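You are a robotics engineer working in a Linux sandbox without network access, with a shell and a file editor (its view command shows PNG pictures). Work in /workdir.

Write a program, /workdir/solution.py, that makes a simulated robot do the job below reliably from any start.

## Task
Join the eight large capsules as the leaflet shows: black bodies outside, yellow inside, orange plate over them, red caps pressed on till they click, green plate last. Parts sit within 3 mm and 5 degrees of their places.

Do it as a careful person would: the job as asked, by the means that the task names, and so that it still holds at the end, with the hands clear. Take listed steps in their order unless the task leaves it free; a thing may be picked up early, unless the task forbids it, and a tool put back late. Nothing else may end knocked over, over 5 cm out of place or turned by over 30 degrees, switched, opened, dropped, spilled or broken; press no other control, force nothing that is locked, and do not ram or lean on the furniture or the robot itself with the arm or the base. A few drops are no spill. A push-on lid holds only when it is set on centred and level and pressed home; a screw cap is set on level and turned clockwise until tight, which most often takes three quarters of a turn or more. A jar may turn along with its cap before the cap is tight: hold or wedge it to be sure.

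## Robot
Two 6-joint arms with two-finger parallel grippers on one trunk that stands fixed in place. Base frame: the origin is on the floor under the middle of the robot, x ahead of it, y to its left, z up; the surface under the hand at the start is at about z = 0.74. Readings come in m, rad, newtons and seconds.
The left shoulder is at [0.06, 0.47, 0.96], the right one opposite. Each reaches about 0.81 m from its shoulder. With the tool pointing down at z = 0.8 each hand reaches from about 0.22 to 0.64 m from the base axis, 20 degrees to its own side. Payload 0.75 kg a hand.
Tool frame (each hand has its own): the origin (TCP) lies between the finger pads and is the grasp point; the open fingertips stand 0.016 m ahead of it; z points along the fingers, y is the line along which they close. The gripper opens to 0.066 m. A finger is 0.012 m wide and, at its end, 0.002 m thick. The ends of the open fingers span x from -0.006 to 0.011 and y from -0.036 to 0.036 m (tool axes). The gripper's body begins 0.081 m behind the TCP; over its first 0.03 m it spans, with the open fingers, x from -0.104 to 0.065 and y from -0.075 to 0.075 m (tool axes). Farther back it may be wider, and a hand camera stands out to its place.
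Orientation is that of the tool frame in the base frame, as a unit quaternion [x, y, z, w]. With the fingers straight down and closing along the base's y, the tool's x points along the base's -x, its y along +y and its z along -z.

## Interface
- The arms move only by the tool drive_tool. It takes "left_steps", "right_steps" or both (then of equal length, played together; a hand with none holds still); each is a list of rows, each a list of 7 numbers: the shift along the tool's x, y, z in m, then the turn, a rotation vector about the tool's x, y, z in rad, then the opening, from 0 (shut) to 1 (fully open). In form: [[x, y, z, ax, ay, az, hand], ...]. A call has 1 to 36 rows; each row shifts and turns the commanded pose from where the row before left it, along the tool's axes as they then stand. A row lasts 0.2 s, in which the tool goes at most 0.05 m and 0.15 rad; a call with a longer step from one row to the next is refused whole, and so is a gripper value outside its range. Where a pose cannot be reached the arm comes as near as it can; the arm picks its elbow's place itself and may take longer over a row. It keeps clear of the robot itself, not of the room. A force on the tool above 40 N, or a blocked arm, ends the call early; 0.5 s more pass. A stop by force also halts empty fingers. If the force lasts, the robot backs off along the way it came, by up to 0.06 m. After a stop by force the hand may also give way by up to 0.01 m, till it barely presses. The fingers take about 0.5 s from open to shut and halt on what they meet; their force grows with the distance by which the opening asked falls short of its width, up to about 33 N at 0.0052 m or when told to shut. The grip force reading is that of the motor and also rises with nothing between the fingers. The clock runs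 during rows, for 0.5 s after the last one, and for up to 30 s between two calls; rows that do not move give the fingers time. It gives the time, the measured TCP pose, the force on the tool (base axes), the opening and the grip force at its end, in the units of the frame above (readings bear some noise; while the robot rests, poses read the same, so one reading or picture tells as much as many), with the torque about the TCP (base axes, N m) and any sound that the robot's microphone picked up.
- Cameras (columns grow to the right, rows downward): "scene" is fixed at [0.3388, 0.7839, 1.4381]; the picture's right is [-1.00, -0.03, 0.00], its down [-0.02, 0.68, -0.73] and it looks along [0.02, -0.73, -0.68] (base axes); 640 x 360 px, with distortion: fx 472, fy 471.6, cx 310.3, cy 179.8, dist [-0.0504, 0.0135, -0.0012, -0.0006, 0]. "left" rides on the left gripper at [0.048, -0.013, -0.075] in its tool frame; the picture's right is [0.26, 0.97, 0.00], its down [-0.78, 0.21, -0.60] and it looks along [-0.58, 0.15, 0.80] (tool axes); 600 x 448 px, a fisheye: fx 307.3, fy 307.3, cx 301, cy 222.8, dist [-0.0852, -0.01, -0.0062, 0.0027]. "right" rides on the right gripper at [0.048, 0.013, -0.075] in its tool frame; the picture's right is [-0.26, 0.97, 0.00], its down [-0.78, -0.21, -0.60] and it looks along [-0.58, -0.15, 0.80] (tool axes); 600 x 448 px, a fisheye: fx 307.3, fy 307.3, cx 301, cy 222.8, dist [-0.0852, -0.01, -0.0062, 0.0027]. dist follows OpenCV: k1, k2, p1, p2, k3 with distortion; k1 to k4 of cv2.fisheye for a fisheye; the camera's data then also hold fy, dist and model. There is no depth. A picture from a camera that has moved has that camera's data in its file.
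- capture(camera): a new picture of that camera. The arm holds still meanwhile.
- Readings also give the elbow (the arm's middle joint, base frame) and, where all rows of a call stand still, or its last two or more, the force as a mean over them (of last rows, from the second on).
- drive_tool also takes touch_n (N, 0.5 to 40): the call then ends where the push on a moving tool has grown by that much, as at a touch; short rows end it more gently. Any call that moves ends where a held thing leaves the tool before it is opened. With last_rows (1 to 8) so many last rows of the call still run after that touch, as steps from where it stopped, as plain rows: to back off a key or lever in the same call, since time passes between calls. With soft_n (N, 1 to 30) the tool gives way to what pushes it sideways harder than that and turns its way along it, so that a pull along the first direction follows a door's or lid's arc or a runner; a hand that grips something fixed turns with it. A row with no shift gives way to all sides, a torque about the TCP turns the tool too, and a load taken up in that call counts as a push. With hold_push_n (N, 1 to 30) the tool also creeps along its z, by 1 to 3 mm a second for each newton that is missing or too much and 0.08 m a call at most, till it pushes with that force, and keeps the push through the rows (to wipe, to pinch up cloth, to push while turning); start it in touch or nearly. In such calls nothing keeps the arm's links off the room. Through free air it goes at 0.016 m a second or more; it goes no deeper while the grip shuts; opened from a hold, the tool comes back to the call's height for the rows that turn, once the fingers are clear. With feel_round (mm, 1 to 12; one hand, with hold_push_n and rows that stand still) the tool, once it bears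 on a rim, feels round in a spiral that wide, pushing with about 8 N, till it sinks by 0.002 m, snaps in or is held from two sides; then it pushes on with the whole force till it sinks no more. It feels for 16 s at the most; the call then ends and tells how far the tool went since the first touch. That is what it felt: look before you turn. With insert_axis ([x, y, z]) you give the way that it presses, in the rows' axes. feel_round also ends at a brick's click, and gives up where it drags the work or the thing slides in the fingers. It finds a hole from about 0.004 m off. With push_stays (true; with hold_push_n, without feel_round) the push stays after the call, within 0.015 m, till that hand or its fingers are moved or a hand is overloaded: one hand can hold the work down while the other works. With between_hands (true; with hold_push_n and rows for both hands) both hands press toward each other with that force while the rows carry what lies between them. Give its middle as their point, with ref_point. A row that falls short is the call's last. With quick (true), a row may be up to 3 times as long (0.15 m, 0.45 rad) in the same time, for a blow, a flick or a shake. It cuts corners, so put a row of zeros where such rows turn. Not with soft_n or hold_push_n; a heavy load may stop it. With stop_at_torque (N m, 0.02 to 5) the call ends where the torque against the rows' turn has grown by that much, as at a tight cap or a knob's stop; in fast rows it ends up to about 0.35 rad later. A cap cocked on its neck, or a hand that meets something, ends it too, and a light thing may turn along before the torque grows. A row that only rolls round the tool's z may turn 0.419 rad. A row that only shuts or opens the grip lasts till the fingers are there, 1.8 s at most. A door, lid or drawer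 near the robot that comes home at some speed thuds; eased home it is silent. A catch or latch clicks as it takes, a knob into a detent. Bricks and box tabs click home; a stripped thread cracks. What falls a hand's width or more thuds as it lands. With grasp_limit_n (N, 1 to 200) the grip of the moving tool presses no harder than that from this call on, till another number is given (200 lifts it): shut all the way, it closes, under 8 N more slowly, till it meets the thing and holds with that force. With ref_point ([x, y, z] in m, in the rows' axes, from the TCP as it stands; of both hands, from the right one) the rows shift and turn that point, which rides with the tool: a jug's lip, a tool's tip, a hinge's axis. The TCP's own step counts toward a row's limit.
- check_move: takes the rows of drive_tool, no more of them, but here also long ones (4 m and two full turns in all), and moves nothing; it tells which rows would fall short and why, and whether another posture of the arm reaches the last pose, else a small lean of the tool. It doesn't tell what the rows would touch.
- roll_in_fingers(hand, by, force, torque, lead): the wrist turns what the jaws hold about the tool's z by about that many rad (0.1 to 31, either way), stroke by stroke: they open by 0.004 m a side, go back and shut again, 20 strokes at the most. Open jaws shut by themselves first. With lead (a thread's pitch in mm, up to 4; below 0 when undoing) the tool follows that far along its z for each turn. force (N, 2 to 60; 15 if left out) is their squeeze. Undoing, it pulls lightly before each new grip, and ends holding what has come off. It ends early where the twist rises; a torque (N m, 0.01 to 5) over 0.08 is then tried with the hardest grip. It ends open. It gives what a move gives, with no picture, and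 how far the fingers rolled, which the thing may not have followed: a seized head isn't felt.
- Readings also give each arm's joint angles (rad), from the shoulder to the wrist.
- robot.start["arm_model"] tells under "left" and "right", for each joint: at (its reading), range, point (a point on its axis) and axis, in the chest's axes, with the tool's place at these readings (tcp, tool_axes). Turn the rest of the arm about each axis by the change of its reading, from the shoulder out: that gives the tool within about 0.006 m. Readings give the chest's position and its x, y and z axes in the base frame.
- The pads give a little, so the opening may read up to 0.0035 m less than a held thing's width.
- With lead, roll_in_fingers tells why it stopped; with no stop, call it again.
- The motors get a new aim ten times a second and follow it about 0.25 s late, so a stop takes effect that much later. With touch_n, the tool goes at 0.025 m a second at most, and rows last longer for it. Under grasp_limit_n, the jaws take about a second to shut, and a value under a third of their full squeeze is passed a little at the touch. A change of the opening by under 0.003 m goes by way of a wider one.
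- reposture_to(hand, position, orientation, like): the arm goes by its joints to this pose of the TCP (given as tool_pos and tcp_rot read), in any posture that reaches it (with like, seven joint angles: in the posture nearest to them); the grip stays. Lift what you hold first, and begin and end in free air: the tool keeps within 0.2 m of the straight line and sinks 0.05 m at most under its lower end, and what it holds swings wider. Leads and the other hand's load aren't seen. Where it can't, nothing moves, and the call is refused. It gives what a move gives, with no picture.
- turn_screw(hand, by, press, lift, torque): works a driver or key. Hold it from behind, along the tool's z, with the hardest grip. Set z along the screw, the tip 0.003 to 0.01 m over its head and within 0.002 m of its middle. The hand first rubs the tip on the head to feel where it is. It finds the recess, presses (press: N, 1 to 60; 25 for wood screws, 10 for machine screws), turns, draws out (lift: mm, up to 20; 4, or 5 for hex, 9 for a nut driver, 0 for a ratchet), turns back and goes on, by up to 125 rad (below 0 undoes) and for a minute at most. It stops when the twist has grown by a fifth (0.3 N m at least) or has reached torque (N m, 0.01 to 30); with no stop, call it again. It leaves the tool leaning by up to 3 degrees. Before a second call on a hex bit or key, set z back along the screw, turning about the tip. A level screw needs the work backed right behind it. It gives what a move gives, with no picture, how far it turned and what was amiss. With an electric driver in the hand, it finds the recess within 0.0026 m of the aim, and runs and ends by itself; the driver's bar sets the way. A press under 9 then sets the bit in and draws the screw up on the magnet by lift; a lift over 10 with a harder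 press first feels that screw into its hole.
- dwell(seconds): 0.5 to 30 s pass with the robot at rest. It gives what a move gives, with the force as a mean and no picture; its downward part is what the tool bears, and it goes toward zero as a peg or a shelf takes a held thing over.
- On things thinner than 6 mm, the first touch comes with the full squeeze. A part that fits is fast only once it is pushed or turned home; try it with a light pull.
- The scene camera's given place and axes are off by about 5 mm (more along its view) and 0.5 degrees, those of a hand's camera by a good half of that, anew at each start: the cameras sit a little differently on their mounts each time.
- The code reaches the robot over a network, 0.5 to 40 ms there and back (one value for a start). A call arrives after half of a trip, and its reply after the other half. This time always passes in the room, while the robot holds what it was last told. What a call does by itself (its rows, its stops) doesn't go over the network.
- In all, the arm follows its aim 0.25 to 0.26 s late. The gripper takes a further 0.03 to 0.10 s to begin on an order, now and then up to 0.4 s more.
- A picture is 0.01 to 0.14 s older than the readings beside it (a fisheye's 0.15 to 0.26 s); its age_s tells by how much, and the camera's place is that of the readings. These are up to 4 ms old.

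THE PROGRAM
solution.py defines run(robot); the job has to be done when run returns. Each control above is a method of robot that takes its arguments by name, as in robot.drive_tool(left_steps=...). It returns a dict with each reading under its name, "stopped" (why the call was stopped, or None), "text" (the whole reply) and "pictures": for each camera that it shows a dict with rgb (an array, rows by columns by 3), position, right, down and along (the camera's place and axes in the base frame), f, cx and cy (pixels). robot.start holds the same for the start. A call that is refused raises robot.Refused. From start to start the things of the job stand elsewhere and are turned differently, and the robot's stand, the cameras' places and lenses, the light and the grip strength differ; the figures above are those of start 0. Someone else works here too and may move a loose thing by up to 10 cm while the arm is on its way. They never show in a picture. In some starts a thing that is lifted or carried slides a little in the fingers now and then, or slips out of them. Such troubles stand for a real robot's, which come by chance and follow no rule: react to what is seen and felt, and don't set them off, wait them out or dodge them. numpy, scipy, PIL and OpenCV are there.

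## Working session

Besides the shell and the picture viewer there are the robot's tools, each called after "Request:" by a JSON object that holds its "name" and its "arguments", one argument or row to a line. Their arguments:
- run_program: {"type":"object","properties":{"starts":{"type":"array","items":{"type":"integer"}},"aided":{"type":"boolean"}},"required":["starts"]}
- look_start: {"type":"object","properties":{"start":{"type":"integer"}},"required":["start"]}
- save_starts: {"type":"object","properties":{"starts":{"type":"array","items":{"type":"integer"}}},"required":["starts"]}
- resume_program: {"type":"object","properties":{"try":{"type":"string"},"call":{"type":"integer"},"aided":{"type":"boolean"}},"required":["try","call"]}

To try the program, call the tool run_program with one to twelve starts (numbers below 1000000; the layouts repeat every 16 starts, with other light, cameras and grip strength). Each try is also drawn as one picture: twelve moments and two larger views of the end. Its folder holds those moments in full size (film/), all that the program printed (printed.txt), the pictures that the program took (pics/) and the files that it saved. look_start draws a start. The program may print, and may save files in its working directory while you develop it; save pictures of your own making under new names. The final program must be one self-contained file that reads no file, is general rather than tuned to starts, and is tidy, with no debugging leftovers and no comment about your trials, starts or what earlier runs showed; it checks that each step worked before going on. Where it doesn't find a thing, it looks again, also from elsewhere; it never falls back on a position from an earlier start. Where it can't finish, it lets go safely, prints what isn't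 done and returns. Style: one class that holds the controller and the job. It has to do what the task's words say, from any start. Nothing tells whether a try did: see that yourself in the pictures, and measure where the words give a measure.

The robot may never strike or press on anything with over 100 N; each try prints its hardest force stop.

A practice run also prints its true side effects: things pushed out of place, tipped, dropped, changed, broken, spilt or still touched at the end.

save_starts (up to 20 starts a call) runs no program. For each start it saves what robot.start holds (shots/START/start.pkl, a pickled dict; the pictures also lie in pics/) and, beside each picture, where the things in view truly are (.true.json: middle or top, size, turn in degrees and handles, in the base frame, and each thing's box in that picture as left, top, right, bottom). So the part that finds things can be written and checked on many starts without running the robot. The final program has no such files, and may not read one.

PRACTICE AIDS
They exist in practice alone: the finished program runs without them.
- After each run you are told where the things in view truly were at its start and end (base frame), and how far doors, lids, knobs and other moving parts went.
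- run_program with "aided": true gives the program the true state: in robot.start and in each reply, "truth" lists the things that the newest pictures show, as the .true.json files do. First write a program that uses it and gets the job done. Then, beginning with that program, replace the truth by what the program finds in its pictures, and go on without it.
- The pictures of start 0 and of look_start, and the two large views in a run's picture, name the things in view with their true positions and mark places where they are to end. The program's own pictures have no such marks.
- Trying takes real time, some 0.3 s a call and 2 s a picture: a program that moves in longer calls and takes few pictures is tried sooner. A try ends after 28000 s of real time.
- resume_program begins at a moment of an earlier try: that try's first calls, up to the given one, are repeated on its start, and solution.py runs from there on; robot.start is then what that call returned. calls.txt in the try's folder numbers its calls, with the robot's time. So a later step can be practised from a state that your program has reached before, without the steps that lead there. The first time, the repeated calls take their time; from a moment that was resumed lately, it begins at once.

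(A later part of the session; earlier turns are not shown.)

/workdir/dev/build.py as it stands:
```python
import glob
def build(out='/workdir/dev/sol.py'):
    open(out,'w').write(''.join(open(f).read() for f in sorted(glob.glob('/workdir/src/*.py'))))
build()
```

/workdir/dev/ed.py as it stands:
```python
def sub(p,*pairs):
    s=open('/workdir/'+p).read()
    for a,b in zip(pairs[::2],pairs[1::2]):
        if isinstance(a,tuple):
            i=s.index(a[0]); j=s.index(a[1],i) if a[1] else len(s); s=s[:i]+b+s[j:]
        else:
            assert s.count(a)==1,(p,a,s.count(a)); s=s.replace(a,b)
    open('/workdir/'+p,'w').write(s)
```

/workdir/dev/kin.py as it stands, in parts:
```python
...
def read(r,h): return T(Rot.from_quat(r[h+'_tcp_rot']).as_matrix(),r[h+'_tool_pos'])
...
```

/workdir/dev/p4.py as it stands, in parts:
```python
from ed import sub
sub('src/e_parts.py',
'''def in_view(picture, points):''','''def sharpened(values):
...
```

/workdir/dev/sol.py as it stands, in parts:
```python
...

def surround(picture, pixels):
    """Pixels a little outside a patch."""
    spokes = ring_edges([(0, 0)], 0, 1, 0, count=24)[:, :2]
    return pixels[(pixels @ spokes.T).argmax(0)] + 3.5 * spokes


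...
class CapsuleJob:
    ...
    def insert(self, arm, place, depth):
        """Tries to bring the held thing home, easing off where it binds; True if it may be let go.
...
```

```bash
cd /workdir; cat > dev/unused.py <<'EOF'
import ast,re,collections
src=open('/workdir/dev/sol.py').read()
t=ast.parse(src)
words=collections.Counter(re.findall(r'[A-Za-z_]\w*',src))
defs=set()
for n in ast.walk(t):
    if isinstance(n,(ast.FunctionDef,ast.ClassDef)): defs.add(n.name)
    if isinstance(n,ast.Name) and isinstance(n.ctx,ast.Store): defs.add(n.id)
    if isinstance(n,ast.Attribute) and isinstance(n.ctx,ast.Store): defs.add(n.attr)
    if isinstance(n,ast.keyword) and n.arg: defs.add(n.arg)
print('once:',sorted(d for d in defs if words[d]<2))
for f in ast.walk(t):
    if isinstance(f,ast.FunctionDef):
        loads={n.id for n in ast.walk(f) if isinstance(n,ast.Name) and isinstance(n.ctx,ast.Load)}
        st={n.id for n in ast.walk(f) if isinstance(n,ast.Name) and isinstance(n.ctx,ast.Store)}|{a.arg for a in f.args.args}
        u=st-loads-{'_','self'}
        if u: print(f.name,u)
import builtins
top={n.name for n in t.body if isinstance(n,(ast.FunctionDef,ast.ClassDef))}
allst={n.id for n in ast.walk(t) if isinstance(n,ast.Name) and isinstance(n.ctx,ast.Store)}|{a.arg for n in ast.walk(t) if isinstance(n,ast.arguments) for a in n.args+[x for x in (n.vararg,n.kwarg) if x]}|{n.name for n in ast.walk(t) if isinstance(n,(ast.FunctionDef,ast.ClassDef))}
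print('undefined:',{n.id for n in ast.walk(t) if isinstance(n,ast.Name)}-allst-set(dir(builtins)))
attrs={n.attr for n in ast.walk(t) if isinstance(n,ast.Attribute) and isinstance(n.value,ast.Name) and n.value.id=='self' and isinstance(n.ctx,ast.Load)}
print('self?',attrs-defs)
print('long',[(i+1,len(l)) for i,l in enumerate(src.split('\n')) if len(l)>135])
EOF
python dev/unused.py; cat dev/stub.py; cat solution.py; cat dev/wrap.py
```

```text
once: ['__init__', 'borderMode', 'borderType', 'fx', 'indexing', 'initial', 'invalid', 'nan', 'returnPoints', 'return_inverse']
surround {'picture'}
press_down {'seat'}
undefined: {'SimpleNamespace', 'Rotation', 'trouble', 're', 'np', 'cv2'}
self? set()
long [(595, 147), (703, 144), (908, 138), (1026, 155), (1125, 136), (1182, 136), (1238, 140), (1239, 137), (1284, 141), (1427, 137), (1708, 140)]
import sys; sys.path.insert(0,'/workdir/dev'); import wrap
def run(robot): wrap.run(robot)
import sys; sys.path.insert(0,'/workdir/dev'); import wrap
def run(robot): wrap.run(robot,extra=wrap.drops)
"""Development wrapper: logging, truth comparison, checkpoints."""
import sys; sys.path.insert(0,'/workdir/dev')
from sol import *
import sol, pickle, json, os, re, time, glob, io, traceback
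np.set_printoptions(suppress=True,linewidth=200,precision=1)
OS={0:(.47,.01),3:(.47,.01),6:(.47,.01),1:(.52,.11),2:(.52,-.04),4:(.52,-.04),9:(.52,-.04),5:(.57,.11),7:(.47,-.09),11:(.47,-.09),8:(.52,.06),10:(.52,.06),12:(.52,.06),13:(.52,-.09),14:(.57,.01),15:(.52,.01)}
KIND={'large charcoal capsule body':'black','large turmeric capsule body':'yellow','large red cap':'red','large middle plate':'orange','large capping plate':'green'}
LOG=open('dev.log','w',buffering=1) if re.search(r'start\d+',os.getcwd()) else sys.stdout
class Spy:
    def __init__(s,robot,n=0): s.robot=robot; s.start=robot.start; s.n=n; s.truth=None; s.raw=None; s.t=robot.start.get('time',0); s.pic=0; s.last=robot.start
    def __getattr__(s,name):
        if name=='Refused': return s.robot.Refused
        def f(**k):
            r=getattr(s.robot,name)(**k); s.n+=1; s.t=r.get('time',s.t); s.last=r
            if name=='capture': s.raw=r['pictures'][k['camera']]; s.truth=r.get('truth'); s.pic+=1
            extra=[l for l in r['text'].split('\n') if not re.match(r'(time|left|right|chest|truth)',l)] if name!='capture' else []
            extra=[l for l in extra if l!='heard: snap' and not l.startswith('stops so far')]
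            extra+=[l for l in r['text'].split('\n') if 'out of reach' in l]
            if extra: print('   #%d'%s.n,extra,file=LOG)
            return r
        return f
class P(pickle.Pickler):
    def persistent_id(s,o):
        for k,v in SHAPES.items():
            if o is v: return k
class U(pickle.Unpickler):
    def persistent_load(s,k): return SHAPES[k]
def mm(v): return '('+','.join('%.1f'%x for x in np.asarray(v)*1e3)+')'
class Dev(CapsuleJob):
    stop_after=99
    def __init__(s,robot):
        s.start_no=int(re.search(r'start(\d+)',os.getcwd()).group(1)); s.resumed=False
        if robot.start['time']>0.5:
            for f in sorted(glob.glob(f'/workdir/runs/*_start{s.start_no}/state_*.pkl'),reverse=True):
                if abs(float(f.split('_t')[-1][:-4])-robot.start['time'])<0.06: break
            else: raise Exception('no state for time %s'%robot.start['time'])
            s.__dict__.update(U(open(f,'rb')).load()); s.robot=Spy(robot,int(f.split('state_')[-1].split('_')[0])); s.reply=robot.start; s.resumed=True
            for t in s.things:
                for k,v in dict(clicked=t.seated,brought_out=0,judged_at=np.zeros(3)).items(): t.__dict__.setdefault(k,v)
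        else: super().__init__(Spy(robot))
        s.O=np.r_[OS[s.start_no%16],0]; os.makedirs('looks',exist_ok=True)
    def say(s,*a): print('%4d %5.0f'%(s.robot.n,s.robot.t),*a,file=LOG)
    def checkpoint(s):
        P(open('state_%d_t%.2f.pkl'%(s.robot.n,s.robot.t),'wb')).dump({k:v for k,v in s.__dict__.items() if k not in ('robot','reply')})
    def true(s,thing,frame=None):
        frame=thing.pose if frame is None else frame
        c=[t for t in s.robot.truth or [] if KIND.get(t['name'])==thing.kind]
        if not c: return ''
        t=min(c,key=lambda t:np.linalg.norm(t['centre']-s.O-frame[:3,3]))
        return 'true-est%s tilt %d/%d'%(mm(t['centre']-s.O-frame[:3,3]),t['tilt'],np.degrees(tilt_of(frame)))
    def begin(s):
        if s.resumed: return
        super().begin(); s.say('base err',mm(inverse(s.base)[:3,3]-s.O),'things',' '.join('%s%s'%(t.kind[0],tuple((t.pose[:2,3]*1e3).round().astype(int).tolist())) for t in s.things))
    def look(s,arm):
        p=super().look(arm); s.last_look=None
        P(open('looks/%d.pkl'%s.robot.n,'wb')).dump(dict(raw={**s.robot.raw,'rgb':cv2.imencode('.png',s.robot.raw['rgb'])[1]},camera=p.camera,tool=s.tool(arm),side=arm.side,truth=s.robot.truth,gap=s.reply[arm.side+'_finger_gap'],O=s.O,white=np.median(arm.whites or [(5.35,.1,.03)],0),things=s.things,held=arm.held,in_hand=getattr(arm,'in_hand',None),caller=sys._getframe(1).f_code.co_name))
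        f=s.fits.get('look')
        if f is not None and s.robot.n>40 and (f.score<15 or np.linalg.norm(f.step[:3])>0.003): s.say('   look sc %d sh %.2f step'%(f.score,f.share),mm(f.step[:3]))
        return p
    @property
    def fits(s): return FITS
    def do_step(s,i):
        s.checkpoint()
        if i>=s.stop_after: raise KeyboardInterrupt
        s.say('STEP',i,STEPS[i][0]); super().do_step(i)
        if i in s.seated: s.say('  seated',s.true(s.seated[i],pose(STEPS[i][1])))
    def fetch(s,p): s.say('  FETCH'); super().fetch(p)
    def inspect(s,thing):
        super().inspect(thing); t=thing; s.say('  inspect',mm(t.pose[:3,3]),'lead %.2f'%t.lead,s.true(t))
    def route(s,*a,**k):
        m=super().route(*a,**k)
        if m is None: s.say('  no route'); return m
        tool=m.start@inverse(m.grip)
        s.say('  route',m.arm.side,'cost %.1f'%m.cost,'final' if m.final else 'via '+mm(m.places[0][:3,3]),'pitch %d'%np.degrees(np.arcsin(-tool[2,0]))); return m
    def confirm(s,arm,thing):
        before=thing.pose[:3,3].copy()
        try: super().confirm(arm,thing)
        finally: s.say('  confirm',s.score(thing),'moved',mm(thing.pose[:3,3]-before),s.true(thing))
    def score(s,thing):
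        f=FITS.get('fit_plate'); return ('sc %d sh %.2f'%(f.score,f.share) if f else '') if thing.kind in PLATES else 'sc %.2f'%FITS.get('matched',0)
    def measure_hold(s,arm):
        before=arm.in_hand.copy(); super().measure_hold(arm); th=s.carried(arm)[0]; f=FITS['fit_plate' if th.kind in PLATES else 'fit_held']
        d=difference(before,arm.in_hand)
        s.say('  hold gap %.1f sc %d sh %.2f'%(s.reply[arm.side+'_finger_gap']*1e3,f.score,f.share),'chg',mm(d[:3]),np.degrees(d[3:]),s.true(th))
    def settle(s,arm,tool,points,within,axis=UP):
        n=s.robot.n; super().settle(arm,tool,points,within,axis); s.say('  settle n',s.robot.n-n,mm((apply(s.tool(arm),points)-apply(tool,points)).mean(0)))
    def tell_rest(s,arm,part,picture):
        n=s.robot.n; a='%d lead %.2f'%(np.degrees(tilt_of(part.pose)),part.lead); super().tell_rest(arm,part,picture)
        if s.robot.n>n: s.say('  SIDE',a,'-> %d lead %.2f'%(np.degrees(tilt_of(part.pose)),part.lead),'calls',s.robot.n-n)
    def loosen(s,plate,seat):
        s.say('  LOOSEN',mm(plate.pose[:3,3]-seat),'tilt %.1f'%np.degrees(plate.pose[2,1])); super().loosen(plate,seat)
    def open_hand(s,arm,gap):
        if sys._getframe(1).f_code.co_name=='loosen':
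            f=sys._getframe(1).f_locals; force=np.round(s.reply[arm.side+'_wrist_force']).astype(int).tolist(); s.look(arm); t=[t for t in s.robot.truth if KIND.get(t['name'])=='green']
            s.say('   held at',arm.side,force,'y %.0f'%(apply(s.tool(arm),PAD)[1]*1e3),*[(mm(x['centre']-s.O-f['seat']),x['tilt']) for x in t])
        super().open_hand(arm,gap)
    def press_down(s,plate,seat):
        s.say('  PRESS',mm(plate.pose[:3,3]),'tilt %.1f'%np.degrees(tilt_of(plate.pose))); s.trace=[]; super().press_down(plate,seat); s.say('   pressed',plate.clicked,*s.trace)
    def lower(s,arm,place,depth,is_home):
        s.trace=[]; c=s.clicks; left=super().lower(arm,place,depth,is_home); s.say('  lower left %.1f'%(left*1e3),'click'*(s.clicks-c),' '.join(dict.fromkeys(s.trace))); return left
    def bear_down(s,arm,force,shift):
        super().bear_down(arm,force,shift); s.trace.append('P%d%s'%(force,np.round(s.reply[arm.side+'_wrist_force']).astype(int).tolist()))
    def straighten(s,body,seat):
        s.say('  STRAIGHTEN',mm(body.pose[:3,3]-seat)); super().straighten(body,seat)
    def is_seated(s,p,thing,seat):
        ok=super().is_seated(p,thing,seat)
        if not ok or thing.kind in PLATES: s.say('  is_seated',ok,s.score(thing),s.true(thing,pose(seat)))
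        return ok
    def attempt(s,action,*a):
        def act(*a):
            try: action(*a)
            except Exception as e: s.say('SETBACK',getattr(action,'__name__',''),e); raise
        return super().attempt(act,*a)
    def check_grip(s,arm):
        super().check_grip(arm)
        if sys._getframe(1).f_code.co_name=='to_go':
            f=sys._getframe(2).f_locals; s.trace.append('%s%.0f'%(mm((s.tool(arm)@arm.in_hand-f['place'])[:3,3]),s.reply[arm.side+'_wrist_force'][2]))
    def search_for(s,kind):
        s.say('SEARCH',kind); super().search_for(kind); s.say('  found',[mm(t.pose[:3,3]) for t in s.loose(kind)])
    def gets_hemmed_in(s,thing):
        h=super().gets_hemmed_in(thing)
        if h: s.say('EARLY',thing.kind,mm(thing.pose[:3,3]))
        return h
import collections
FITS=collections.defaultdict(lambda:SimpleNamespace(score=-1,share=-1,step=np.zeros(6)))
def tap(name):
    inner=getattr(sol,name)
    def f(*a,**k):
        r=inner(*a,**k); FITS['matched' if name=='matched' else sys._getframe(1).f_code.co_qualname.split('.<')[0].split('.')[-1]]=r[0] if name=='matched' else r; return r
    setattr(sol,name,f)
for name in ('fit','search','matched'): tap(name)
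sol.SPARE_ATTEMPTS=9
sol.print=lambda *a: print(*a) if a[0][:4] in ("done","not ") else None
def drops(job):
    kind,seat,depth=STEPS[17]
    if job.steps_left() not in ([],[17]): return
    th=[t for t in job.things if t.kind=='green'][0]; ok=not job.steps_left(); job.seated[17]=th; th.seated=True; rnd=np.random.default_rng(job.start_no)
    for n in range(6):
        def trial():
            nonlocal ok
            was=ok; job.loosen(th,seat); ok=job.is_seated(job.view(job.nearest_arm(seat),seat,0.18),th,seat)
            if th.doubt>1: ok=not job.unseated([17])
            caps=[round(t['centre'][2],3) for t in job.robot.truth if KIND.get(t['name'])=='red']
            job.say('DROP',was,ok,job.true(th,pose(seat)),caps)
        if not job.attempt(trial): job.recover(); ok=not job.unseated([17])
        if th.doubt>1 or not stands_at(th,seat): break
    for arm in job.arms: job.attempt(job.park,arm)
def run(robot,stop_after=99,extra=None):
    job=Dev(robot); job.stop_after=stop_after
    try: job.run(); extra and extra(job)
    except KeyboardInterrupt: print('halted')
    except Exception: traceback.print_exc(file=LOG); raise
```

```bash
cd /workdir; python - <<'EOF'
import sys; sys.path.insert(0,'/workdir/dev')
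from ed import sub
sub('src/e_parts.py','def surround(picture, pixels):','def surround(pixels):','surround(picture, pixels)','surround(pixels)')
EOF
python dev/build.py; grep -n "surround(" dev/sol.py; cp dev/stub.py solution.py
```

```text
758:def surround(pixels):
784:        middle, ring = pixels.mean(0), surround(pixels)
```

Request:
{"name": "run_program", "arguments": {
  "starts": [97,99,100,101,102,103,106,107,108,109,110,111],
  "aided": true
}}

```text
start 97: the program ran to its end; ended at 1322 s after 818 calls; force stops 0; side effects: none; picture: runs/037_start97/film.png
truly, at the start (base frame, m): large charcoal capsule body middle [0.596, 0.068, 0.769], turned -8.0 degrees; large turmeric capsule body middle [0.585, 0.435, 0.757], turned 60.0 degrees; large turmeric capsule body middle [0.351, 0.29, 0.769], turned 10.0 degrees; large charcoal capsule body middle [0.599, 0.164, 0.769], turned 12.0 degrees; large charcoal capsule body middle [0.546, 0.288, 0.769], turned -51.0 degrees; large turmeric capsule body middle [0.311, 0.346, 0.757], turned -76.0 degrees; large turmeric capsule body middle [0.356, 0.248, 0.769], turned -113.0 degrees; large charcoal capsule body middle [0.613, 0.254, 0.769], turned -103.0 degrees; large middle plate middle [0.395, 0.11, 0.767], turned -90.0 degrees; large capping plate middle [0.578, -0.214, 0.756], turned -179.0 degrees; large red cap middle [0.312, -0.119, 0.75], turned -145.0 degrees; large red cap middle [0.39, -0.055, 0.762], turned 61.0 degrees; large red cap middle [0.597, -0.108, 0.762], turned 79.0 degrees; large red cap middle [0.451, 0.041, 0.762], turned 157.0 degrees; large red cap middle [0.556, -0.062, 0.762], turned 7.0 degrees; large red cap middle [0.33, 0.088, 0.762],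 turned 160.0 degrees
truly, at the end (base frame, m): large middle plate middle [0.52, 0.11, 0.781], turned 90.0 degrees; large capping plate middle [0.52, 0.11, 0.79], turned 90.0 degrees; large red cap middle [0.506, 0.164, 0.795], turned 45.0 degrees; large red cap middle [0.507, 0.056, 0.795], turned 55.0 degrees; large red cap middle [0.507, 0.092, 0.795], turned -132.0 degrees; large red cap middle [0.535, 0.092, 0.795], turned 147.0 degrees; large red cap middle [0.534, 0.128, 0.795], turned 122.0 degrees; large red cap middle [0.535, 0.164, 0.795], turned 161.0 degrees; large red cap middle [0.506, 0.129, 0.795], turned -1.0 degrees; large red cap middle [0.535, 0.056, 0.795], turned 8.0 degrees; cloth tray middle [0.425, -0.725, 0.762], turned -90.0 degrees; green t-shirt middle [0.471, 0.85, 0.77], its own corners (two of the hem, then the upper outer ends) [[0.37, 0.866, 0.746], [0.514, 0.932, 0.753], [0.512, 0.905, 0.745], [0.391, 0.809, 0.745]], the middle of its top edge [0.505, 0.831, 0.754], 22% lying open
done

start 99: the program ran to its end; ended at 2176 s after 1067 calls; force stops 0; side effects: none; picture: runs/037_start99/film.png
truly, at the start (base frame, m): large charcoal capsule body middle [0.515, 0.214, 0.769], turned -45.0 degrees; large turmeric capsule body middle [0.567, 0.076, 0.769], turned 161.0 degrees; large turmeric capsule body middle [0.607, -0.031, 0.757], turned 9.0 degrees; large charcoal capsule body middle [0.55, 0.221, 0.769], turned 56.0 degrees; large charcoal capsule body middle [0.28, 0.074, 0.769], turned -102.0 degrees; large turmeric capsule body middle [0.572, 0.018, 0.769], turned 146.0 degrees; large turmeric capsule body middle [0.316, 0.296, 0.769], turned 111.0 degrees; large charcoal capsule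 body middle [0.279, 0.12, 0.769], turned -129.0 degrees; large middle plate middle [0.345, 0.01, 0.767], turned -90.0 degrees; large capping plate middle [0.493, -0.326, 0.756], turned 84.0 degrees; large red cap middle [0.639, -0.107, 0.749], turned -155.0 degrees; large red cap middle [0.247, -0.036, 0.75], turned -133.0 degrees; large red cap middle [0.312, -0.144, 0.762], turned 127.0 degrees; large red cap middle [0.394, -0.142, 0.762], turned -140.0 degrees; large red cap middle [0.539, -0.025, 0.762], turned -83.0 degrees; large red cap middle [0.398, -0.097, 0.762], turned -168.0 degrees
truly, at the end (base frame, m): large charcoal capsule body middle [0.456, 0.064, 0.781], turned -29.0 degrees; large middle plate middle [0.47, 0.01, 0.781], turned -90.0 degrees; large capping plate middle [0.493, -0.326, 0.756], turned 84.0 degrees; large red cap middle [0.484, 0.028, 0.795], turned -53.0 degrees; large red cap middle [0.247, -0.036, 0.75], turned -133.0 degrees; large red cap middle [0.456, -0.044, 0.795], turned -83.0 degrees; large red cap middle [0.485, 0.065, 0.795], turned -80.0 degrees; large red cap middle [0.485, -0.043, 0.795], turned 117.0 degrees; large red cap middle [0.485, -0.007, 0.795], turned -51.0 degrees; large red cap middle [0.457, 0.029, 0.795], turned 117.0 degrees; large red cap middle [0.457, -0.008, 0.795], turned -8.0 degrees; cloth tray middle [0.375, -0.825, 0.762], turned -90.0 degrees; washing basket middle [0.417, 0.875, 0.77], turned -90.0 degrees
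not done: step 17 (red), step 18 (green)

start 100: the program ran to its end; ended at 1189 s after 707 calls; force stops 0; side effects: none; picture: runs/037_start100/film.png
truly, at the start (base frame, m): large charcoal capsule body middle [0.346, 0.161, 0.769], turned -79.0 degrees; large turmeric capsule body middle [0.36, 0.125, 0.769], turned 170.0 degrees; large turmeric capsule body middle [0.655, -0.078, 0.757], turned -61.0 degrees; large charcoal capsule body middle [0.327, 0.052, 0.769], turned 27.0 degrees; large charcoal capsule body middle [0.329, -0.025, 0.769], turned 157.0 degrees; large turmeric capsule body middle [0.607, 0.228, 0.769], turned -31.0 degrees; large turmeric capsule body middle [0.445, -0.023, 0.769], turned -93.0 degrees; large charcoal capsule body middle [0.547, 0.165, 0.769], turned -9.0 degrees; large middle plate middle [0.395, -0.04, 0.767], turned -90.0 degrees; large capping plate middle [0.61, -0.253, 0.77], turned -90.0 degrees; large red cap middle [0.367, -0.35, 0.762], turned -170.0 degrees; large red cap middle [0.617, -0.029, 0.762], turned 89.0 degrees; large red cap middle [0.41, -0.375, 0.75], turned 55.0 degrees; large red cap middle [0.424, -0.292, 0.762], turned -104.0 degrees; large red cap middle [0.519, -0.348, 0.762], turned -115.0 degrees; large red cap middle [0.541, -0.262, 0.762], turned 25.0 degrees
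truly, at the end (base frame, m): large charcoal capsule body middle [0.507, 0.014, 0.781], turned 146.0 degrees; large turmeric capsule body middle [0.507, -0.058, 0.781], turned 84.0 degrees; large turmeric capsule body middle [0.535, -0.022, 0.781], turned -102.0 degrees; large charcoal capsule body middle [0.507, -0.094, 0.781], turned -62.0 degrees; large charcoal capsule body middle [0.535, -0.093, 0.781], turned 56.0 degrees; large turmeric capsule body middle [0.507, -0.022, 0.781], turned -71.0 degrees; large turmeric capsule body middle [0.535, -0.058, 0.781], turned -108.0 degrees; large middle plate middle [0.52, -0.04, 0.781], turned -90.0 degrees; large capping plate middle [0.52, -0.04, 0.79], turned -90.0 degrees; large red cap middle [0.507, -0.058, 0.795], turned 15.0 degrees; large red cap middle [0.535, -0.094, 0.795], turned 128.0 degrees; large red cap middle [0.507, 0.014, 0.795], turned 151.0 degrees; large red cap middle [0.534, 0.014, 0.795], turned -5.0 degrees; large red cap middle [0.507, -0.094, 0.795], turned 11.0 degrees; large red cap middle [0.535, -0.022, 0.795], turned -88.0 degrees; large red cap middle [0.535, -0.058, 0.795], turned 8.0 degrees
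done

start 101: the program ran to its end; ended at 1542 s after 986 calls; force stops 0; side effects: none; picture: runs/037_start101/film.png
truly, at the start (base frame, m): large charcoal capsule body middle [0.401, 0.443, 0.757], turned -132.0 degrees; large turmeric capsule body middle [0.409, 0.288, 0.769], turned 17.0 degrees; large turmeric capsule body middle [0.404, 0.409, 0.769], turned 79.0 degrees; large charcoal capsule body middle [0.601, 0.454, 0.757], turned 16.0 degrees; large charcoal capsule body middle [0.363, 0.255, 0.757], turned -157.0 degrees; large turmeric capsule body middle [0.462, 0.486, 0.757], turned 88.0 degrees; large turmeric capsule body middle [0.646, 0.262, 0.769], turned -17.0 degrees; large charcoal capsule body middle [0.686, 0.193, 0.769], turned 173.0 degrees; large middle plate middle [0.445, 0.11, 0.767], turned -90.0 degrees; large capping plate middle [0.66, -0.103, 0.77], turned -90.0 degrees; large red cap middle [0.439, -0.262, 0.749], turned 50.0 degrees; large red cap middle [0.694, 0.163, 0.762], turned -170.0 degrees; large red cap middle [0.421, -0.146, 0.762], turned -135.0 degrees; large red cap middle [0.609, -0.231, 0.75], turned 164.0 degrees; large red cap middle [0.494, 0.243, 0.762], turned 158.0 degrees; large red cap middle [0.516, -0.055, 0.762], turned -90.0 degrees
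truly, at the end (base frame, m): large middle plate middle [0.57, 0.11, 0.781], turned -90.0 degrees; large capping plate middle [0.57, 0.11, 0.79], turned -90.0 degrees; large red cap middle [0.557, 0.164, 0.795], turned -111.0 degrees; large red cap middle [0.585, 0.092, 0.795], turned -144.0 degrees; large red cap middle [0.556, 0.057, 0.795], turned -38.0 degrees; large red cap middle [0.556, 0.092, 0.795], turned 146.0 degrees; large red cap middle [0.585, 0.128, 0.795], turned 30.0 degrees; large red cap middle [0.585, 0.056, 0.795], turned -46.0 degrees; large red cap middle [0.584, 0.164, 0.795], turned -129.0 degrees; large red cap middle [0.556, 0.128, 0.795], turned 151.0 degrees; cloth tray middle [0.475, -0.725, 0.762], turned -90.0 degrees
done

start 102: the program ran to its end; ended at 1162 s after 742 calls; force stops 0; side effects: none; picture: runs/037_start102/film.png
truly, at the start (base frame, m): large charcoal capsule body middle [0.268, 0.079, 0.757], turned 38.0 degrees; large turmeric capsule body middle [0.549, 0.103, 0.769], turned -54.0 degrees; large turmeric capsule body middle [0.544, 0.206, 0.769], turned -28.0 degrees; large charcoal capsule body middle [0.395, 0.144, 0.769], turned 16.0 degrees; large charcoal capsule body middle [0.289, 0.254, 0.769], turned 24.0 degrees; large turmeric capsule body middle [0.497, 0.346, 0.757], turned 148.0 degrees; large turmeric capsule body middle [0.575, 0.0, 0.769], turned -128.0 degrees; large charcoal capsule body middle [0.279, 0.296, 0.769], turned 53.0 degrees; large middle plate middle [0.345, 0.01, 0.767], turned -90.0 degrees; large capping plate middle [0.56, -0.203, 0.77], turned -90.0 degrees; large red cap middle [0.401, -0.211, 0.762], turned -79.0 degrees; large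 red cap middle [0.645, -0.242, 0.75], turned -100.0 degrees; large red cap middle [0.283, -0.318, 0.75], turned 63.0 degrees; large red cap middle [0.489, -0.356, 0.75], turned 91.0 degrees; large red cap middle [0.393, -0.269, 0.762], turned 180.0 degrees; large red cap middle [0.331, -0.272, 0.762], turned 9.0 degrees
truly, at the end (base frame, m): large charcoal capsule body middle [0.483, 0.064, 0.781], turned -142.0 degrees; large turmeric capsule body middle [0.484, 0.028, 0.781], turned -96.0 degrees; large turmeric capsule body middle [0.456, -0.008, 0.781], turned -54.0 degrees; large charcoal capsule body middle [0.484, -0.044, 0.781], turned 128.0 degrees; large charcoal capsule body middle [0.456, -0.044, 0.781], turned -136.0 degrees; large turmeric capsule body middle [0.456, 0.028, 0.781], turned -45.0 degrees; large turmeric capsule body middle [0.484, -0.008, 0.781], turned 167.0 degrees; large charcoal capsule body middle [0.457, 0.064, 0.781], turned -90.0 degrees; large middle plate middle [0.47, 0.01, 0.781], turned -90.0 degrees; large capping plate middle [0.47, 0.011, 0.79], turned -90.0 degrees; large red cap middle [0.484, -0.008, 0.795], turned 80.0 degrees; large red cap middle [0.456, -0.008, 0.795], turned -78.0 degrees; large red cap middle [0.456, 0.064, 0.795], turned -173.0 degrees; large red cap middle [0.456, 0.028, 0.795], turned -89.0 degrees; large red cap middle [0.483, 0.064, 0.795], turned -23.0 degrees; large red cap middle [0.456, -0.044, 0.795], turned 166.0 degrees
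done

start 103: the program ran to its end; ended at 1171 s after 710 calls; force stops 0; side effects: none; picture: runs/037_start103/film.png
truly, at the start (base frame, m): large charcoal capsule body middle [0.5, 0.199, 0.769], turned -128.0 degrees; large turmeric capsule body middle [0.288, -0.066, 0.769], turned 27.0 degrees; large turmeric capsule body middle [0.545, -0.199, 0.769], turned -67.0 degrees; large charcoal capsule body middle [0.416, 0.169, 0.769], turned 141.0 degrees; large charcoal capsule body middle [0.392, 0.265, 0.757], turned -32.0 degrees; large turmeric capsule body middle [0.31, 0.079, 0.769], turned 175.0 degrees; large turmeric capsule body middle [0.387, -0.215, 0.769], turned -77.0 degrees; large charcoal capsule body middle [0.576, 0.095, 0.769], turned -140.0 degrees; large middle plate middle [0.345, -0.09, 0.767], turned -90.0 degrees; large capping plate middle [0.548, -0.466, 0.746], turned -12.0 degrees; large red cap middle [0.551, -0.076, 0.762], turned -113.0 degrees; large red cap middle [0.522, -0.362, 0.762], turned -45.0 degrees; large red cap middle [0.538, -0.315, 0.762], turned -36.0 degrees; large red cap middle [0.262, -0.184, 0.75], turned -97.0 degrees; large red cap middle [0.499, -0.234, 0.762], turned 9.0 degrees; large red cap middle [0.34, -0.428, 0.75], turned -22.0 degrees
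truly, at the end (base frame, m): large turmeric capsule body middle [0.483, -0.109, 0.781], turned -54.0 degrees; large charcoal capsule body middle [0.456, -0.036, 0.781], turned 163.0 degrees; large middle plate middle [0.47, -0.09, 0.781], turned 90.0 degrees; large capping plate middle [0.548, -0.466, 0.746], turned -12.0 degrees; large red cap middle [0.483, -0.109, 0.795], turned -105.0 degrees; large red cap middle [0.457, -0.107, 0.795], turned 37.0 degrees; large red cap middle [0.457, -0.144, 0.795], turned -8.0 degrees; large red cap middle [0.485, -0.035, 0.795], turned 106.0 degrees; large red cap middle [0.485, -0.144, 0.795], turned 82.0 degrees; large red cap middle [0.457, -0.071, 0.795], turned 101.0 degrees; large red cap middle [0.668, -0.327, 0.749], turned -96.0 degrees; large red cap middle [0.485, -0.072, 0.795], turned -137.0 degrees; green t-shirt middle [0.421, 0.65, 0.77], its own corners (two of the hem, then the upper outer ends) [[0.321, 0.666, 0.746], [0.465, 0.732, 0.753], [0.463, 0.704, 0.745], [0.341, 0.608, 0.745]], the middle of its top edge [0.456, 0.631, 0.754], 22% lying open; washing basket middle [0.417, 0.775, 0.77], turned -90.0 degrees; orange t-shirt middle [0.41, 0.889, 0.779], its own corners (two of the hem, then the upper outer ends) [[0.405, 0.935, 0.747], [0.398, 0.894, 0.745], [0.338, 0.843, 0.745], [0.513, 0.909, 0.745]], the middle of its top edge [0.425, 0.836, 0.751], 20% lying open; cloth tray middle [0.375, -0.925, 0.762], turned -90.0 degrees
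not done: step 17 (red), step 18 (green)

start 106: the program ran to its end; ended at 1320 s after 790 calls; force stops 0; side effects: none; picture: runs/037_start106/film.png
truly, at the start (base frame, m): large charcoal capsule body middle [0.612, 0.113, 0.769], turned -69.0 degrees; large turmeric capsule body middle [0.592, 0.307, 0.769], turned 74.0 degrees; large turmeric capsule body middle [0.615, 0.074, 0.769], turned -25.0 degrees; large charcoal capsule body middle [0.541, 0.256, 0.769], turned -52.0 degrees; large charcoal capsule body middle [0.476, 0.424, 0.757], turned 95.0 degrees; large turmeric capsule body middle [0.355, 0.271, 0.769], turned 114.0 degrees; large turmeric capsule body middle [0.59, 0.351, 0.769], turned 111.0 degrees; large charcoal capsule body middle [0.559, 0.408, 0.757], turned -115.0 degrees; large middle plate middle [0.395, 0.06, 0.767], turned -90.0 degrees; large capping plate middle [0.61, -0.153, 0.77], turned -90.0 degrees; large red cap middle [0.316, -0.027, 0.75], turned 162.0 degrees; large red cap middle [0.475, 0.196, 0.762], turned 5.0 degrees; large red cap middle [0.594, 0.04, 0.762], turned 129.0 degrees; large red cap middle [0.514, -0.288, 0.75], turned 42.0 degrees; large red cap middle [0.309, 0.04, 0.75], turned 0.0 degrees; large red cap middle [0.345, -0.243, 0.762], turned 118.0 degrees
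truly, at the end (base frame, m): large middle plate middle [0.52, 0.06, 0.781], turned -90.0 degrees; large capping plate middle [0.52, 0.061, 0.79], turned -90.0 degrees; large red cap middle [0.534, 0.114, 0.795], turned -17.0 degrees; large red cap middle [0.534, 0.042, 0.795], turned 105.0 degrees; large red cap middle [0.534, 0.007, 0.795], turned 45.0 degrees; large red cap middle [0.506, 0.078, 0.795], turned -16.0 degrees; large red cap middle [0.534, 0.078, 0.795], turned 157.0 degrees; large red cap middle [0.506, 0.042, 0.795], turned -91.0 degrees; large red cap middle [0.506, 0.006, 0.795], turned 55.0 degrees; large red cap middle [0.505, 0.114, 0.795], turned 172.0 degrees; cloth tray middle [0.425, -0.775, 0.762], turned -90.0 degrees; green t-shirt middle [0.471, 0.8, 0.77], its own corners (two of the hem, then the upper outer ends) [[0.371, 0.816, 0.746], [0.515, 0.882, 0.753], [0.513, 0.854, 0.745], [0.391, 0.758, 0.745]], the middle of its top edge [0.506, 0.781, 0.754], 22% lying open
done

start 107: the program ran to its end; ended at 2092 s after 1232 calls; force stops 0; side effects: none; picture: runs/037_start107/film.png
truly, at the start (base frame, m): large charcoal capsule body middle [0.377, 0.238, 0.757], turned 29.0 degrees; large turmeric capsule body middle [0.488, 0.075, 0.769], turned -79.0 degrees; large turmeric capsule body middle [0.369, 0.273, 0.757], turned 49.0 degrees; large charcoal capsule body middle [0.478, 0.262, 0.757], turned 28.0 degrees; large charcoal capsule body middle [0.426, 0.268, 0.757], turned -44.0 degrees; large turmeric capsule body middle [0.539, 0.124, 0.769], turned -24.0 degrees; large turmeric capsule body middle [0.307, 0.046, 0.769], turned -107.0 degrees; large charcoal capsule body middle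 [0.553, 0.039, 0.769], turned 11.0 degrees; large middle plate middle [0.345, -0.09, 0.767], turned -90.0 degrees; large capping plate middle [0.576, -0.39, 0.758], turned -1.0 degrees; large red cap middle [0.51, -0.244, 0.762], turned -166.0 degrees; large red cap middle [0.278, -0.137, 0.762], turned 122.0 degrees; large red cap middle [0.314, -0.311, 0.762], turned 50.0 degrees; large red cap middle [0.373, -0.212, 0.762], turned -142.0 degrees; large red cap middle [0.319, -0.456, 0.75], turned 155.0 degrees; large red cap middle [0.29, -0.074, 0.762], turned -104.0 degrees
truly, at the end (base frame, m): large charcoal capsule body middle [0.456, -0.036, 0.781], turned 144.0 degrees; large middle plate middle [0.47, -0.09, 0.781], turned 90.0 degrees; large capping plate middle [0.47, -0.09, 0.79], turned 90.0 degrees; large red cap middle [0.456, -0.072, 0.795], turned -66.0 degrees; large red cap middle [0.484, -0.072, 0.795], turned 2.0 degrees; large red cap middle [0.484, -0.036, 0.795], turned -141.0 degrees; large red cap middle [0.484, -0.144, 0.795], turned 94.0 degrees; large red cap middle [0.456, -0.108, 0.795], turned 81.0 degrees; large red cap middle [0.484, -0.108, 0.795], turned -91.0 degrees; large red cap middle [0.456, -0.036, 0.795], turned -16.0 degrees; large red cap middle [0.456, -0.144, 0.795], turned -55.0 degrees; washing basket middle [0.417, 0.775, 0.77], turned -90.0 degrees; cloth tray middle [0.375, -0.925, 0.762], turned -90.0 degrees
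done

start 108: the program ran to its end; ended at 1336 s after 789 calls; force stops 0; side effects: none; picture: runs/037_start108/film.png
truly, at the start (base frame, m): large charcoal capsule body middle [0.346, 0.355, 0.769], turned 46.0 degrees; large turmeric capsule body middle [0.451, 0.073, 0.769], turned -105.0 degrees; large turmeric capsule body middle [0.608, 0.235, 0.769], turned 158.0 degrees; large charcoal capsule body middle [0.44, -0.07, 0.769], turned 12.0 degrees; large charcoal capsule body middle [0.334, 0.391, 0.757], turned 33.0 degrees; large turmeric capsule body middle [0.373, -0.061, 0.769], turned -159.0 degrees; large turmeric capsule body middle [0.454, 0.253, 0.769], turned -26.0 degrees; large charcoal capsule body middle [0.455, 0.135, 0.769], turned 4.0 degrees; large middle plate middle [0.395, 0.06, 0.767], turned -90.0 degrees; large capping plate middle [0.622, 0.023, 0.758], turned 92.0 degrees; large red cap middle [0.302, -0.179, 0.75], turned -36.0 degrees; large red cap middle [0.297, 0.178, 0.75], turned 67.0 degrees; large red cap middle [0.453, 0.104, 0.762], turned -89.0 degrees; large red cap middle [0.655, -0.226, 0.75], turned -157.0 degrees; large red cap middle [0.549, -0.125, 0.762], turned 15.0 degrees; large red cap middle [0.347, -0.239, 0.762], turned -23.0 degrees
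truly, at the end (base frame, m): large middle plate middle [0.52, 0.06, 0.781], turned -90.0 degrees; large capping plate middle [0.52, 0.06, 0.79], turned 90.0 degrees; large red cap middle [0.506, 0.007, 0.795], turned 167.0 degrees; large red cap middle [0.535, 0.078, 0.795], turned -73.0 degrees; large red cap middle [0.534, 0.006, 0.795], turned -128.0 degrees; large red cap middle [0.535, 0.114, 0.795], turned -131.0 degrees; large red cap middle [0.534, 0.042, 0.795], turned -65.0 degrees; large red cap middle [0.507, 0.043, 0.795], turned 134.0 degrees; large red cap middle [0.507, 0.113, 0.795], turned -169.0 degrees; large red cap middle [0.506, 0.078, 0.795], turned 167.0 degrees; cloth tray middle [0.425, -0.775, 0.762], turned -90.0 degrees; green t-shirt middle [0.471, 0.8, 0.77], its own corners (two of the hem, then the upper outer ends) [[0.37, 0.816, 0.746], [0.514, 0.882, 0.753], [0.512, 0.855, 0.745], [0.391, 0.759, 0.745]], the middle of its top edge [0.505, 0.781, 0.754], 22% lying open
done

start 109: the program ran to its end; ended at 1560 s after 951 calls; force stops 0; side effects: none; picture: runs/037_start109/film.png
truly, at the start (base frame, m): large charcoal capsule body middle [0.299, 0.067, 0.747], turned 95.0 degrees; large turmeric capsule body middle [0.375, 0.259, 0.757], turned -71.0 degrees; large turmeric capsule body middle [0.33, -0.006, 0.769], turned 63.0 degrees; large charcoal capsule body middle [0.578, 0.202, 0.769], turned 56.0 degrees; large charcoal capsule body middle [0.516, 0.285, 0.757], turned -176.0 degrees; large turmeric capsule body middle [0.459, -0.23, 0.769], turned 51.0 degrees; large turmeric capsule body middle [0.557, 0.114, 0.769], turned -20.0 degrees; large charcoal capsule body middle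 [0.562, 0.047, 0.769], turned -87.0 degrees; large middle plate middle [0.395, -0.09, 0.767], turned -90.0 degrees; large capping plate middle [0.578, -0.435, 0.756], turned -75.0 degrees; large red cap middle [0.306, -0.276, 0.75], turned 44.0 degrees; large red cap middle [0.389, -0.469, 0.75], turned -107.0 degrees; large red cap middle [0.453, -0.101, 0.762], turned 178.0 degrees; large red cap middle [0.34, -0.298, 0.762], turned 78.0 degrees; large red cap middle [0.594, 0.01, 0.762], turned 19.0 degrees; large red cap middle [0.467, -0.357, 0.762], turned 99.0 degrees
truly, at the end (base frame, m): large charcoal capsule body middle [0.507, -0.144, 0.781], turned -55.0 degrees; large turmeric capsule body middle [0.507, -0.071, 0.781], turned 101.0 degrees; large turmeric capsule body middle [0.507, -0.108, 0.781], turned -79.0 degrees; large charcoal capsule body middle [0.535, -0.035, 0.781], turned 82.0 degrees; large charcoal capsule body middle [0.507, -0.035, 0.781], turned -54.0 degrees; large turmeric capsule body middle [0.535, -0.107, 0.781], turned -90.0 degrees; large turmeric capsule body middle [0.534, -0.072, 0.781], turned 17.0 degrees; large charcoal capsule body middle [0.535, -0.143, 0.781], turned -179.0 degrees; large middle plate middle [0.52, -0.09, 0.781], turned -90.0 degrees; large capping plate middle [0.52, -0.09, 0.79], turned -90.0 degrees; large red cap middle [0.507, -0.144, 0.795], turned -129.0 degrees; large red cap middle [0.507, -0.071, 0.795], turned -52.0 degrees; large red cap middle [0.535, -0.035, 0.795], turned -110.0 degrees; large red cap middle [0.534, -0.072, 0.795], turned -57.0 degrees; large red cap middle [0.507, -0.108, 0.795], turned -31.0 degrees; large red cap middle [0.507, -0.035, 0.795], turned -171.0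 degrees
done

start 110: the program ran to its end; ended at 1815 s after 1033 calls; force stops 0; side effects: none; picture: runs/037_start110/film.png
truly, at the start (base frame, m): large charcoal capsule body middle [0.42, 0.225, 0.769], turned -6.0 degrees; large turmeric capsule body middle [0.677, 0.223, 0.769], turned -146.0 degrees; large turmeric capsule body middle [0.618, 0.172, 0.769], turned -42.0 degrees; large charcoal capsule body middle [0.673, -0.051, 0.769], turned 77.0 degrees; large charcoal capsule body middle [0.382, 0.252, 0.769], turned 57.0 degrees; large turmeric capsule body middle [0.504, 0.218, 0.769], turned -100.0 degrees; large turmeric capsule body middle [0.358, -0.027, 0.757], turned 90.0 degrees; large charcoal capsule body middle [0.391, 0.295, 0.769], turned -84.0 degrees; large middle plate middle [0.445, 0.01, 0.767], turned -90.0 degrees; large capping plate middle [0.511, -0.398, 0.746], turned -7.0 degrees; large red cap middle [0.425, -0.263, 0.762], turned 143.0 degrees; large red cap middle [0.379, -0.323, 0.75], turned 156.0 degrees; large red cap middle [0.538, -0.282, 0.762], turned -137.0 degrees; large red cap middle [0.687, -0.124, 0.762], turned 162.0 degrees; large red cap middle [0.61, -0.256, 0.762], turned 141.0 degrees; large red cap middle [0.469, -0.138, 0.762], turned -127.0 degrees
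truly, at the end (base frame, m): large middle plate middle [0.57, 0.01, 0.781], turned -90.0 degrees; large capping plate middle [0.57, 0.01, 0.79], turned -90.0 degrees; large red cap middle [0.556, -0.007, 0.795], turned -36.0 degrees; large red cap middle [0.556, 0.028, 0.795], turned -94.0 degrees; large red cap middle [0.556, -0.043, 0.795], turned 170.0 degrees; large red cap middle [0.584, -0.044, 0.795], turned 121.0 degrees; large red cap middle [0.584, 0.028, 0.795], turned 165.0 degrees; large red cap middle [0.584, -0.008, 0.795], turned 165.0 degrees; large red cap middle [0.584, 0.064, 0.795], turned -39.0 degrees; large red cap middle [0.556, 0.064, 0.795], turned 74.0 degrees; cloth tray middle [0.475, -0.825, 0.762], turned -90.0 degrees
done

start 111: the program ran to its end; ended at 1348 s after 808 calls; force stops 0; side effects: none; picture: runs/037_start111/film.png
truly, at the start (base frame, m): large charcoal capsule body middle [0.584, 0.239, 0.769], turned -62.0 degrees; large turmeric capsule body middle [0.368, 0.354, 0.757], turned 51.0 degrees; large turmeric capsule body middle [0.355, 0.208, 0.769], turned -9.0 degrees; large charcoal capsule body middle [0.353, 0.141, 0.769], turned -89.0 degrees; large charcoal capsule body middle [0.314, 0.021, 0.757], turned 141.0 degrees; large turmeric capsule body middle [0.524, 0.362, 0.757], turned -180.0 degrees; large turmeric capsule body middle [0.457, 0.359, 0.757], turned -41.0 degrees; large charcoal capsule body middle [0.584, 0.169, 0.769], turned 37.0 degrees; large middle plate middle [0.395, 0.01, 0.767], turned -90.0 degrees; large capping plate middle [0.61, -0.203, 0.77], turned -90.0 degrees; large red cap middle [0.326, -0.242, 0.762], turned 59.0 degrees; large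 red cap middle [0.465, -0.156, 0.762], turned -165.0 degrees; large red cap middle [0.359, -0.304, 0.762], turned -104.0 degrees; large red cap middle [0.303, -0.177, 0.75], turned -155.0 degrees; large red cap middle [0.593, -0.053, 0.762], turned 25.0 degrees; large red cap middle [0.536, -0.362, 0.75], turned -43.0 degrees
truly, at the end (base frame, m): large middle plate middle [0.52, 0.01, 0.781], turned -90.0 degrees; large capping plate middle [0.52, 0.01, 0.79], turned -90.0 degrees; large red cap middle [0.506, -0.008, 0.795], turned -149.0 degrees; large red cap middle [0.534, 0.029, 0.795], turned -81.0 degrees; large red cap middle [0.506, 0.028, 0.795], turned 60.0 degrees; large red cap middle [0.534, 0.064, 0.795], turned 48.0 degrees; large red cap middle [0.534, -0.045, 0.795], turned 97.0 degrees; large red cap middle [0.506, 0.064, 0.795], turned -155.0 degrees; large red cap middle [0.506, -0.044, 0.795], turned 153.0 degrees; large red cap middle [0.534, -0.008, 0.795], turned -141.0 degrees; green t-shirt middle [0.471, 0.75, 0.77], its own corners (two of the hem, then the upper outer ends) [[0.371, 0.766, 0.746], [0.515, 0.832, 0.753], [0.513, 0.804, 0.745], [0.391, 0.708, 0.745]], the middle of its top edge [0.506, 0.731, 0.754], 22% lying open; cloth tray middle [0.425, -0.825, 0.762], turned -90.0 degrees; washing basket middle [0.467, 0.875, 0.77], turned -90.0 degrees
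done
```

```bash
cd /workdir; grep "SETBACK\|STRAIGHT\|PRESS\|LOOSEN\|SEARCH\|FETCH\|out of reach\|stopped" runs/037*/dev.log | cut -c10-170
```

```text
start100/dev.log:  41    97 SETBACK do_step the red part is not where it was seen
start101/dev.log: 852  1340 SETBACK do_step the red part does not go into its place
start102/dev.log: 695  1087   LOOSEN (0.6,-0.8,9.6) tilt 4.8
start102/dev.log: 718  1124   LOOSEN (-0.0,-0.1,11.1) tilt -5.2
start103/dev.log: 506   816 SETBACK do_step the red part has moved
start103/dev.log: 507   818 SEARCH red
start103/dev.log: 601   949 SETBACK do_step there is no way to take the red part
start103/dev.log: 640  1006   FETCH
start103/dev.log: 640  1006 SETBACK do_step no hand gets at the red part
start103/dev.log: 643  1010   FETCH
start103/dev.log: 643  1010 SETBACK do_step no hand gets at the red part
start103/dev.log: 644  1012 SEARCH red
start103/dev.log: 681  1126   FETCH
start103/dev.log: 681  1126 SETBACK do_step no hand gets at the red part
start103/dev.log: 686  1133   FETCH
start103/dev.log: 686  1133 SETBACK do_step no hand gets at the red part
start103/dev.log: 689  1137   FETCH
start103/dev.log: 689  1137 SETBACK do_step no hand gets at the red part
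start103/dev.log: 692  1142   FETCH
start103/dev.log: 692  1142 SETBACK do_step no hand gets at the red part
start103/dev.log: 695  1146   FETCH
start103/dev.log: 695  1146 SETBACK do_step no hand gets at the red part
start103/dev.log: 704  1157   FETCH
start103/dev.log: 704  1157 SETBACK do_step no hand gets at the red part
start103/dev.log: 707  1161   FETCH
start103/dev.log: 707  1161 SETBACK do_step no hand gets at the red part
start106/dev.log:  43   103 SETBACK do_step the red part has moved
start106/dev.log:  80   152 SETBACK do_step the yellow part is not where it was seen
start106/dev.log: 766  1275   LOOSEN (0.4,-0.2,9.3) tilt 4.9
start107/dev.log: 504   820 SETBACK do_step the red part does not go into its place
start107/dev.log: 522   856 SETBACK do_step the red part has moved
start107/dev.log: 523   857 SEARCH red
start107/dev.log: 557   949 SETBACK do_step the red part is not where it was seen
start107/dev.log: 558   951 SEARCH red
start107/dev.log: 936  1543 SEARCH red
start107/dev.log: 942  1556 SETBACK do_step the red part is not where it was seen
start107/dev.log: 943  1557 SEARCH red
start107/dev.log: 979  1654 SETBACK do_step no loose red part is in sight
start107/dev.log: 980  1656 SEARCH red
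start107/dev.log: 986  1668 SETBACK do_step the red part is not where it was seen
start107/dev.log: 987  1669 SEARCH red
start107/dev.log:   #1115 ['stopped in row 8 (right hand): the held thing left the tool; the commanded pose is now the measured one']
start107/dev.log:1115  1888 SETBACK do_step the right arm was stopped: stopped in row 8 (right hand): the held thing left the tool; the commanded pose is now the
start107/dev.log:1115  1888 SETBACK check_grip the green part is not in the right hand
start107/dev.log:1117  1890 SEARCH green
start107/dev.log:1165  1973   LOOSEN (0.2,0.1,9.2) tilt -5.0
start107/dev.log:1188  2015   LOOSEN (0.0,0.0,11.8) tilt 2.9
start107/dev.log:1211  2055   LOOSEN (-0.1,0.0,13.6) tilt -1.8
start110/dev.log: 339   582 SETBACK do_step a part is not in its seat
start110/dev.log: 350   609   STRAIGHTEN (2.8,2.8,0.0)
start110/dev.log: 415   721 SEARCH red
start110/dev.log: 760  1312 SETBACK do_step there is no way to take the red part
start110/dev.log: 765  1325 SETBACK do_step the red part has moved
start110/dev.log: 794  1366   FETCH
start110/dev.log: 813  1405   FETCH
start110/dev.log: 831  1438 SEARCH red
start111/dev.log: 723  1153   LOOSEN (-0.6,0.5,6.7) tilt 5.0
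start111/dev.log: 755  1227   LOOSEN (-0.0,-0.4,11.8) tilt 5.7
start111/dev.log: 786  1298   LOOSEN (-0.0,0.2,13.9) tilt 4.5
start97/dev.log: 797  1286   LOOSEN (0.4,-0.2,12.5) tilt 2.1
start99/dev.log:  60   132 SETBACK do_step the right hand is blocked
start99/dev.log:  69   142 SETBACK set_aside the right hand is blocked
start99/dev.log: 386   638 SEARCH red
start99/dev.log: 494   849 SETBACK do_step the red part is not where it was seen
start99/dev.log: 728  1222 SEARCH red
start99/dev.log: 764  1327 SETBACK do_step no loose red part is in sight
start99/dev.log: 765  1329 SEARCH red
start99/dev.log: 801  1432 SETBACK do_step no loose red part is in sight
start99/dev.log: 802  1434 SEARCH red
start99/dev.log: 841  1546 SETBACK do_step no loose red part is in sight
start99/dev.log: 842  1548 SEARCH red
start99/dev.log: 876  1639 SETBACK do_step no loose red part is in sight
start99/dev.log: 877  1641 SEARCH red
start99/dev.log: 912  1735 SETBACK do_step no loose red part is in sight
start99/dev.log: 913  1737 SEARCH red
start99/dev.log: 950  1840 SETBACK do_step no loose red part is in sight
start99/dev.log: 951  1842 SEARCH red
start99/dev.log: 988  1948 SETBACK do_step no loose red part is in sight
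start99/dev.log: 989  1950 SEARCH red
start99/dev.log:1027  2061 SETBACK do_step no loose red part is in sight
start99/dev.log:1028  2063 SEARCH red
start99/dev.log:1064  2167 SETBACK do_step no loose red part is in sight
```

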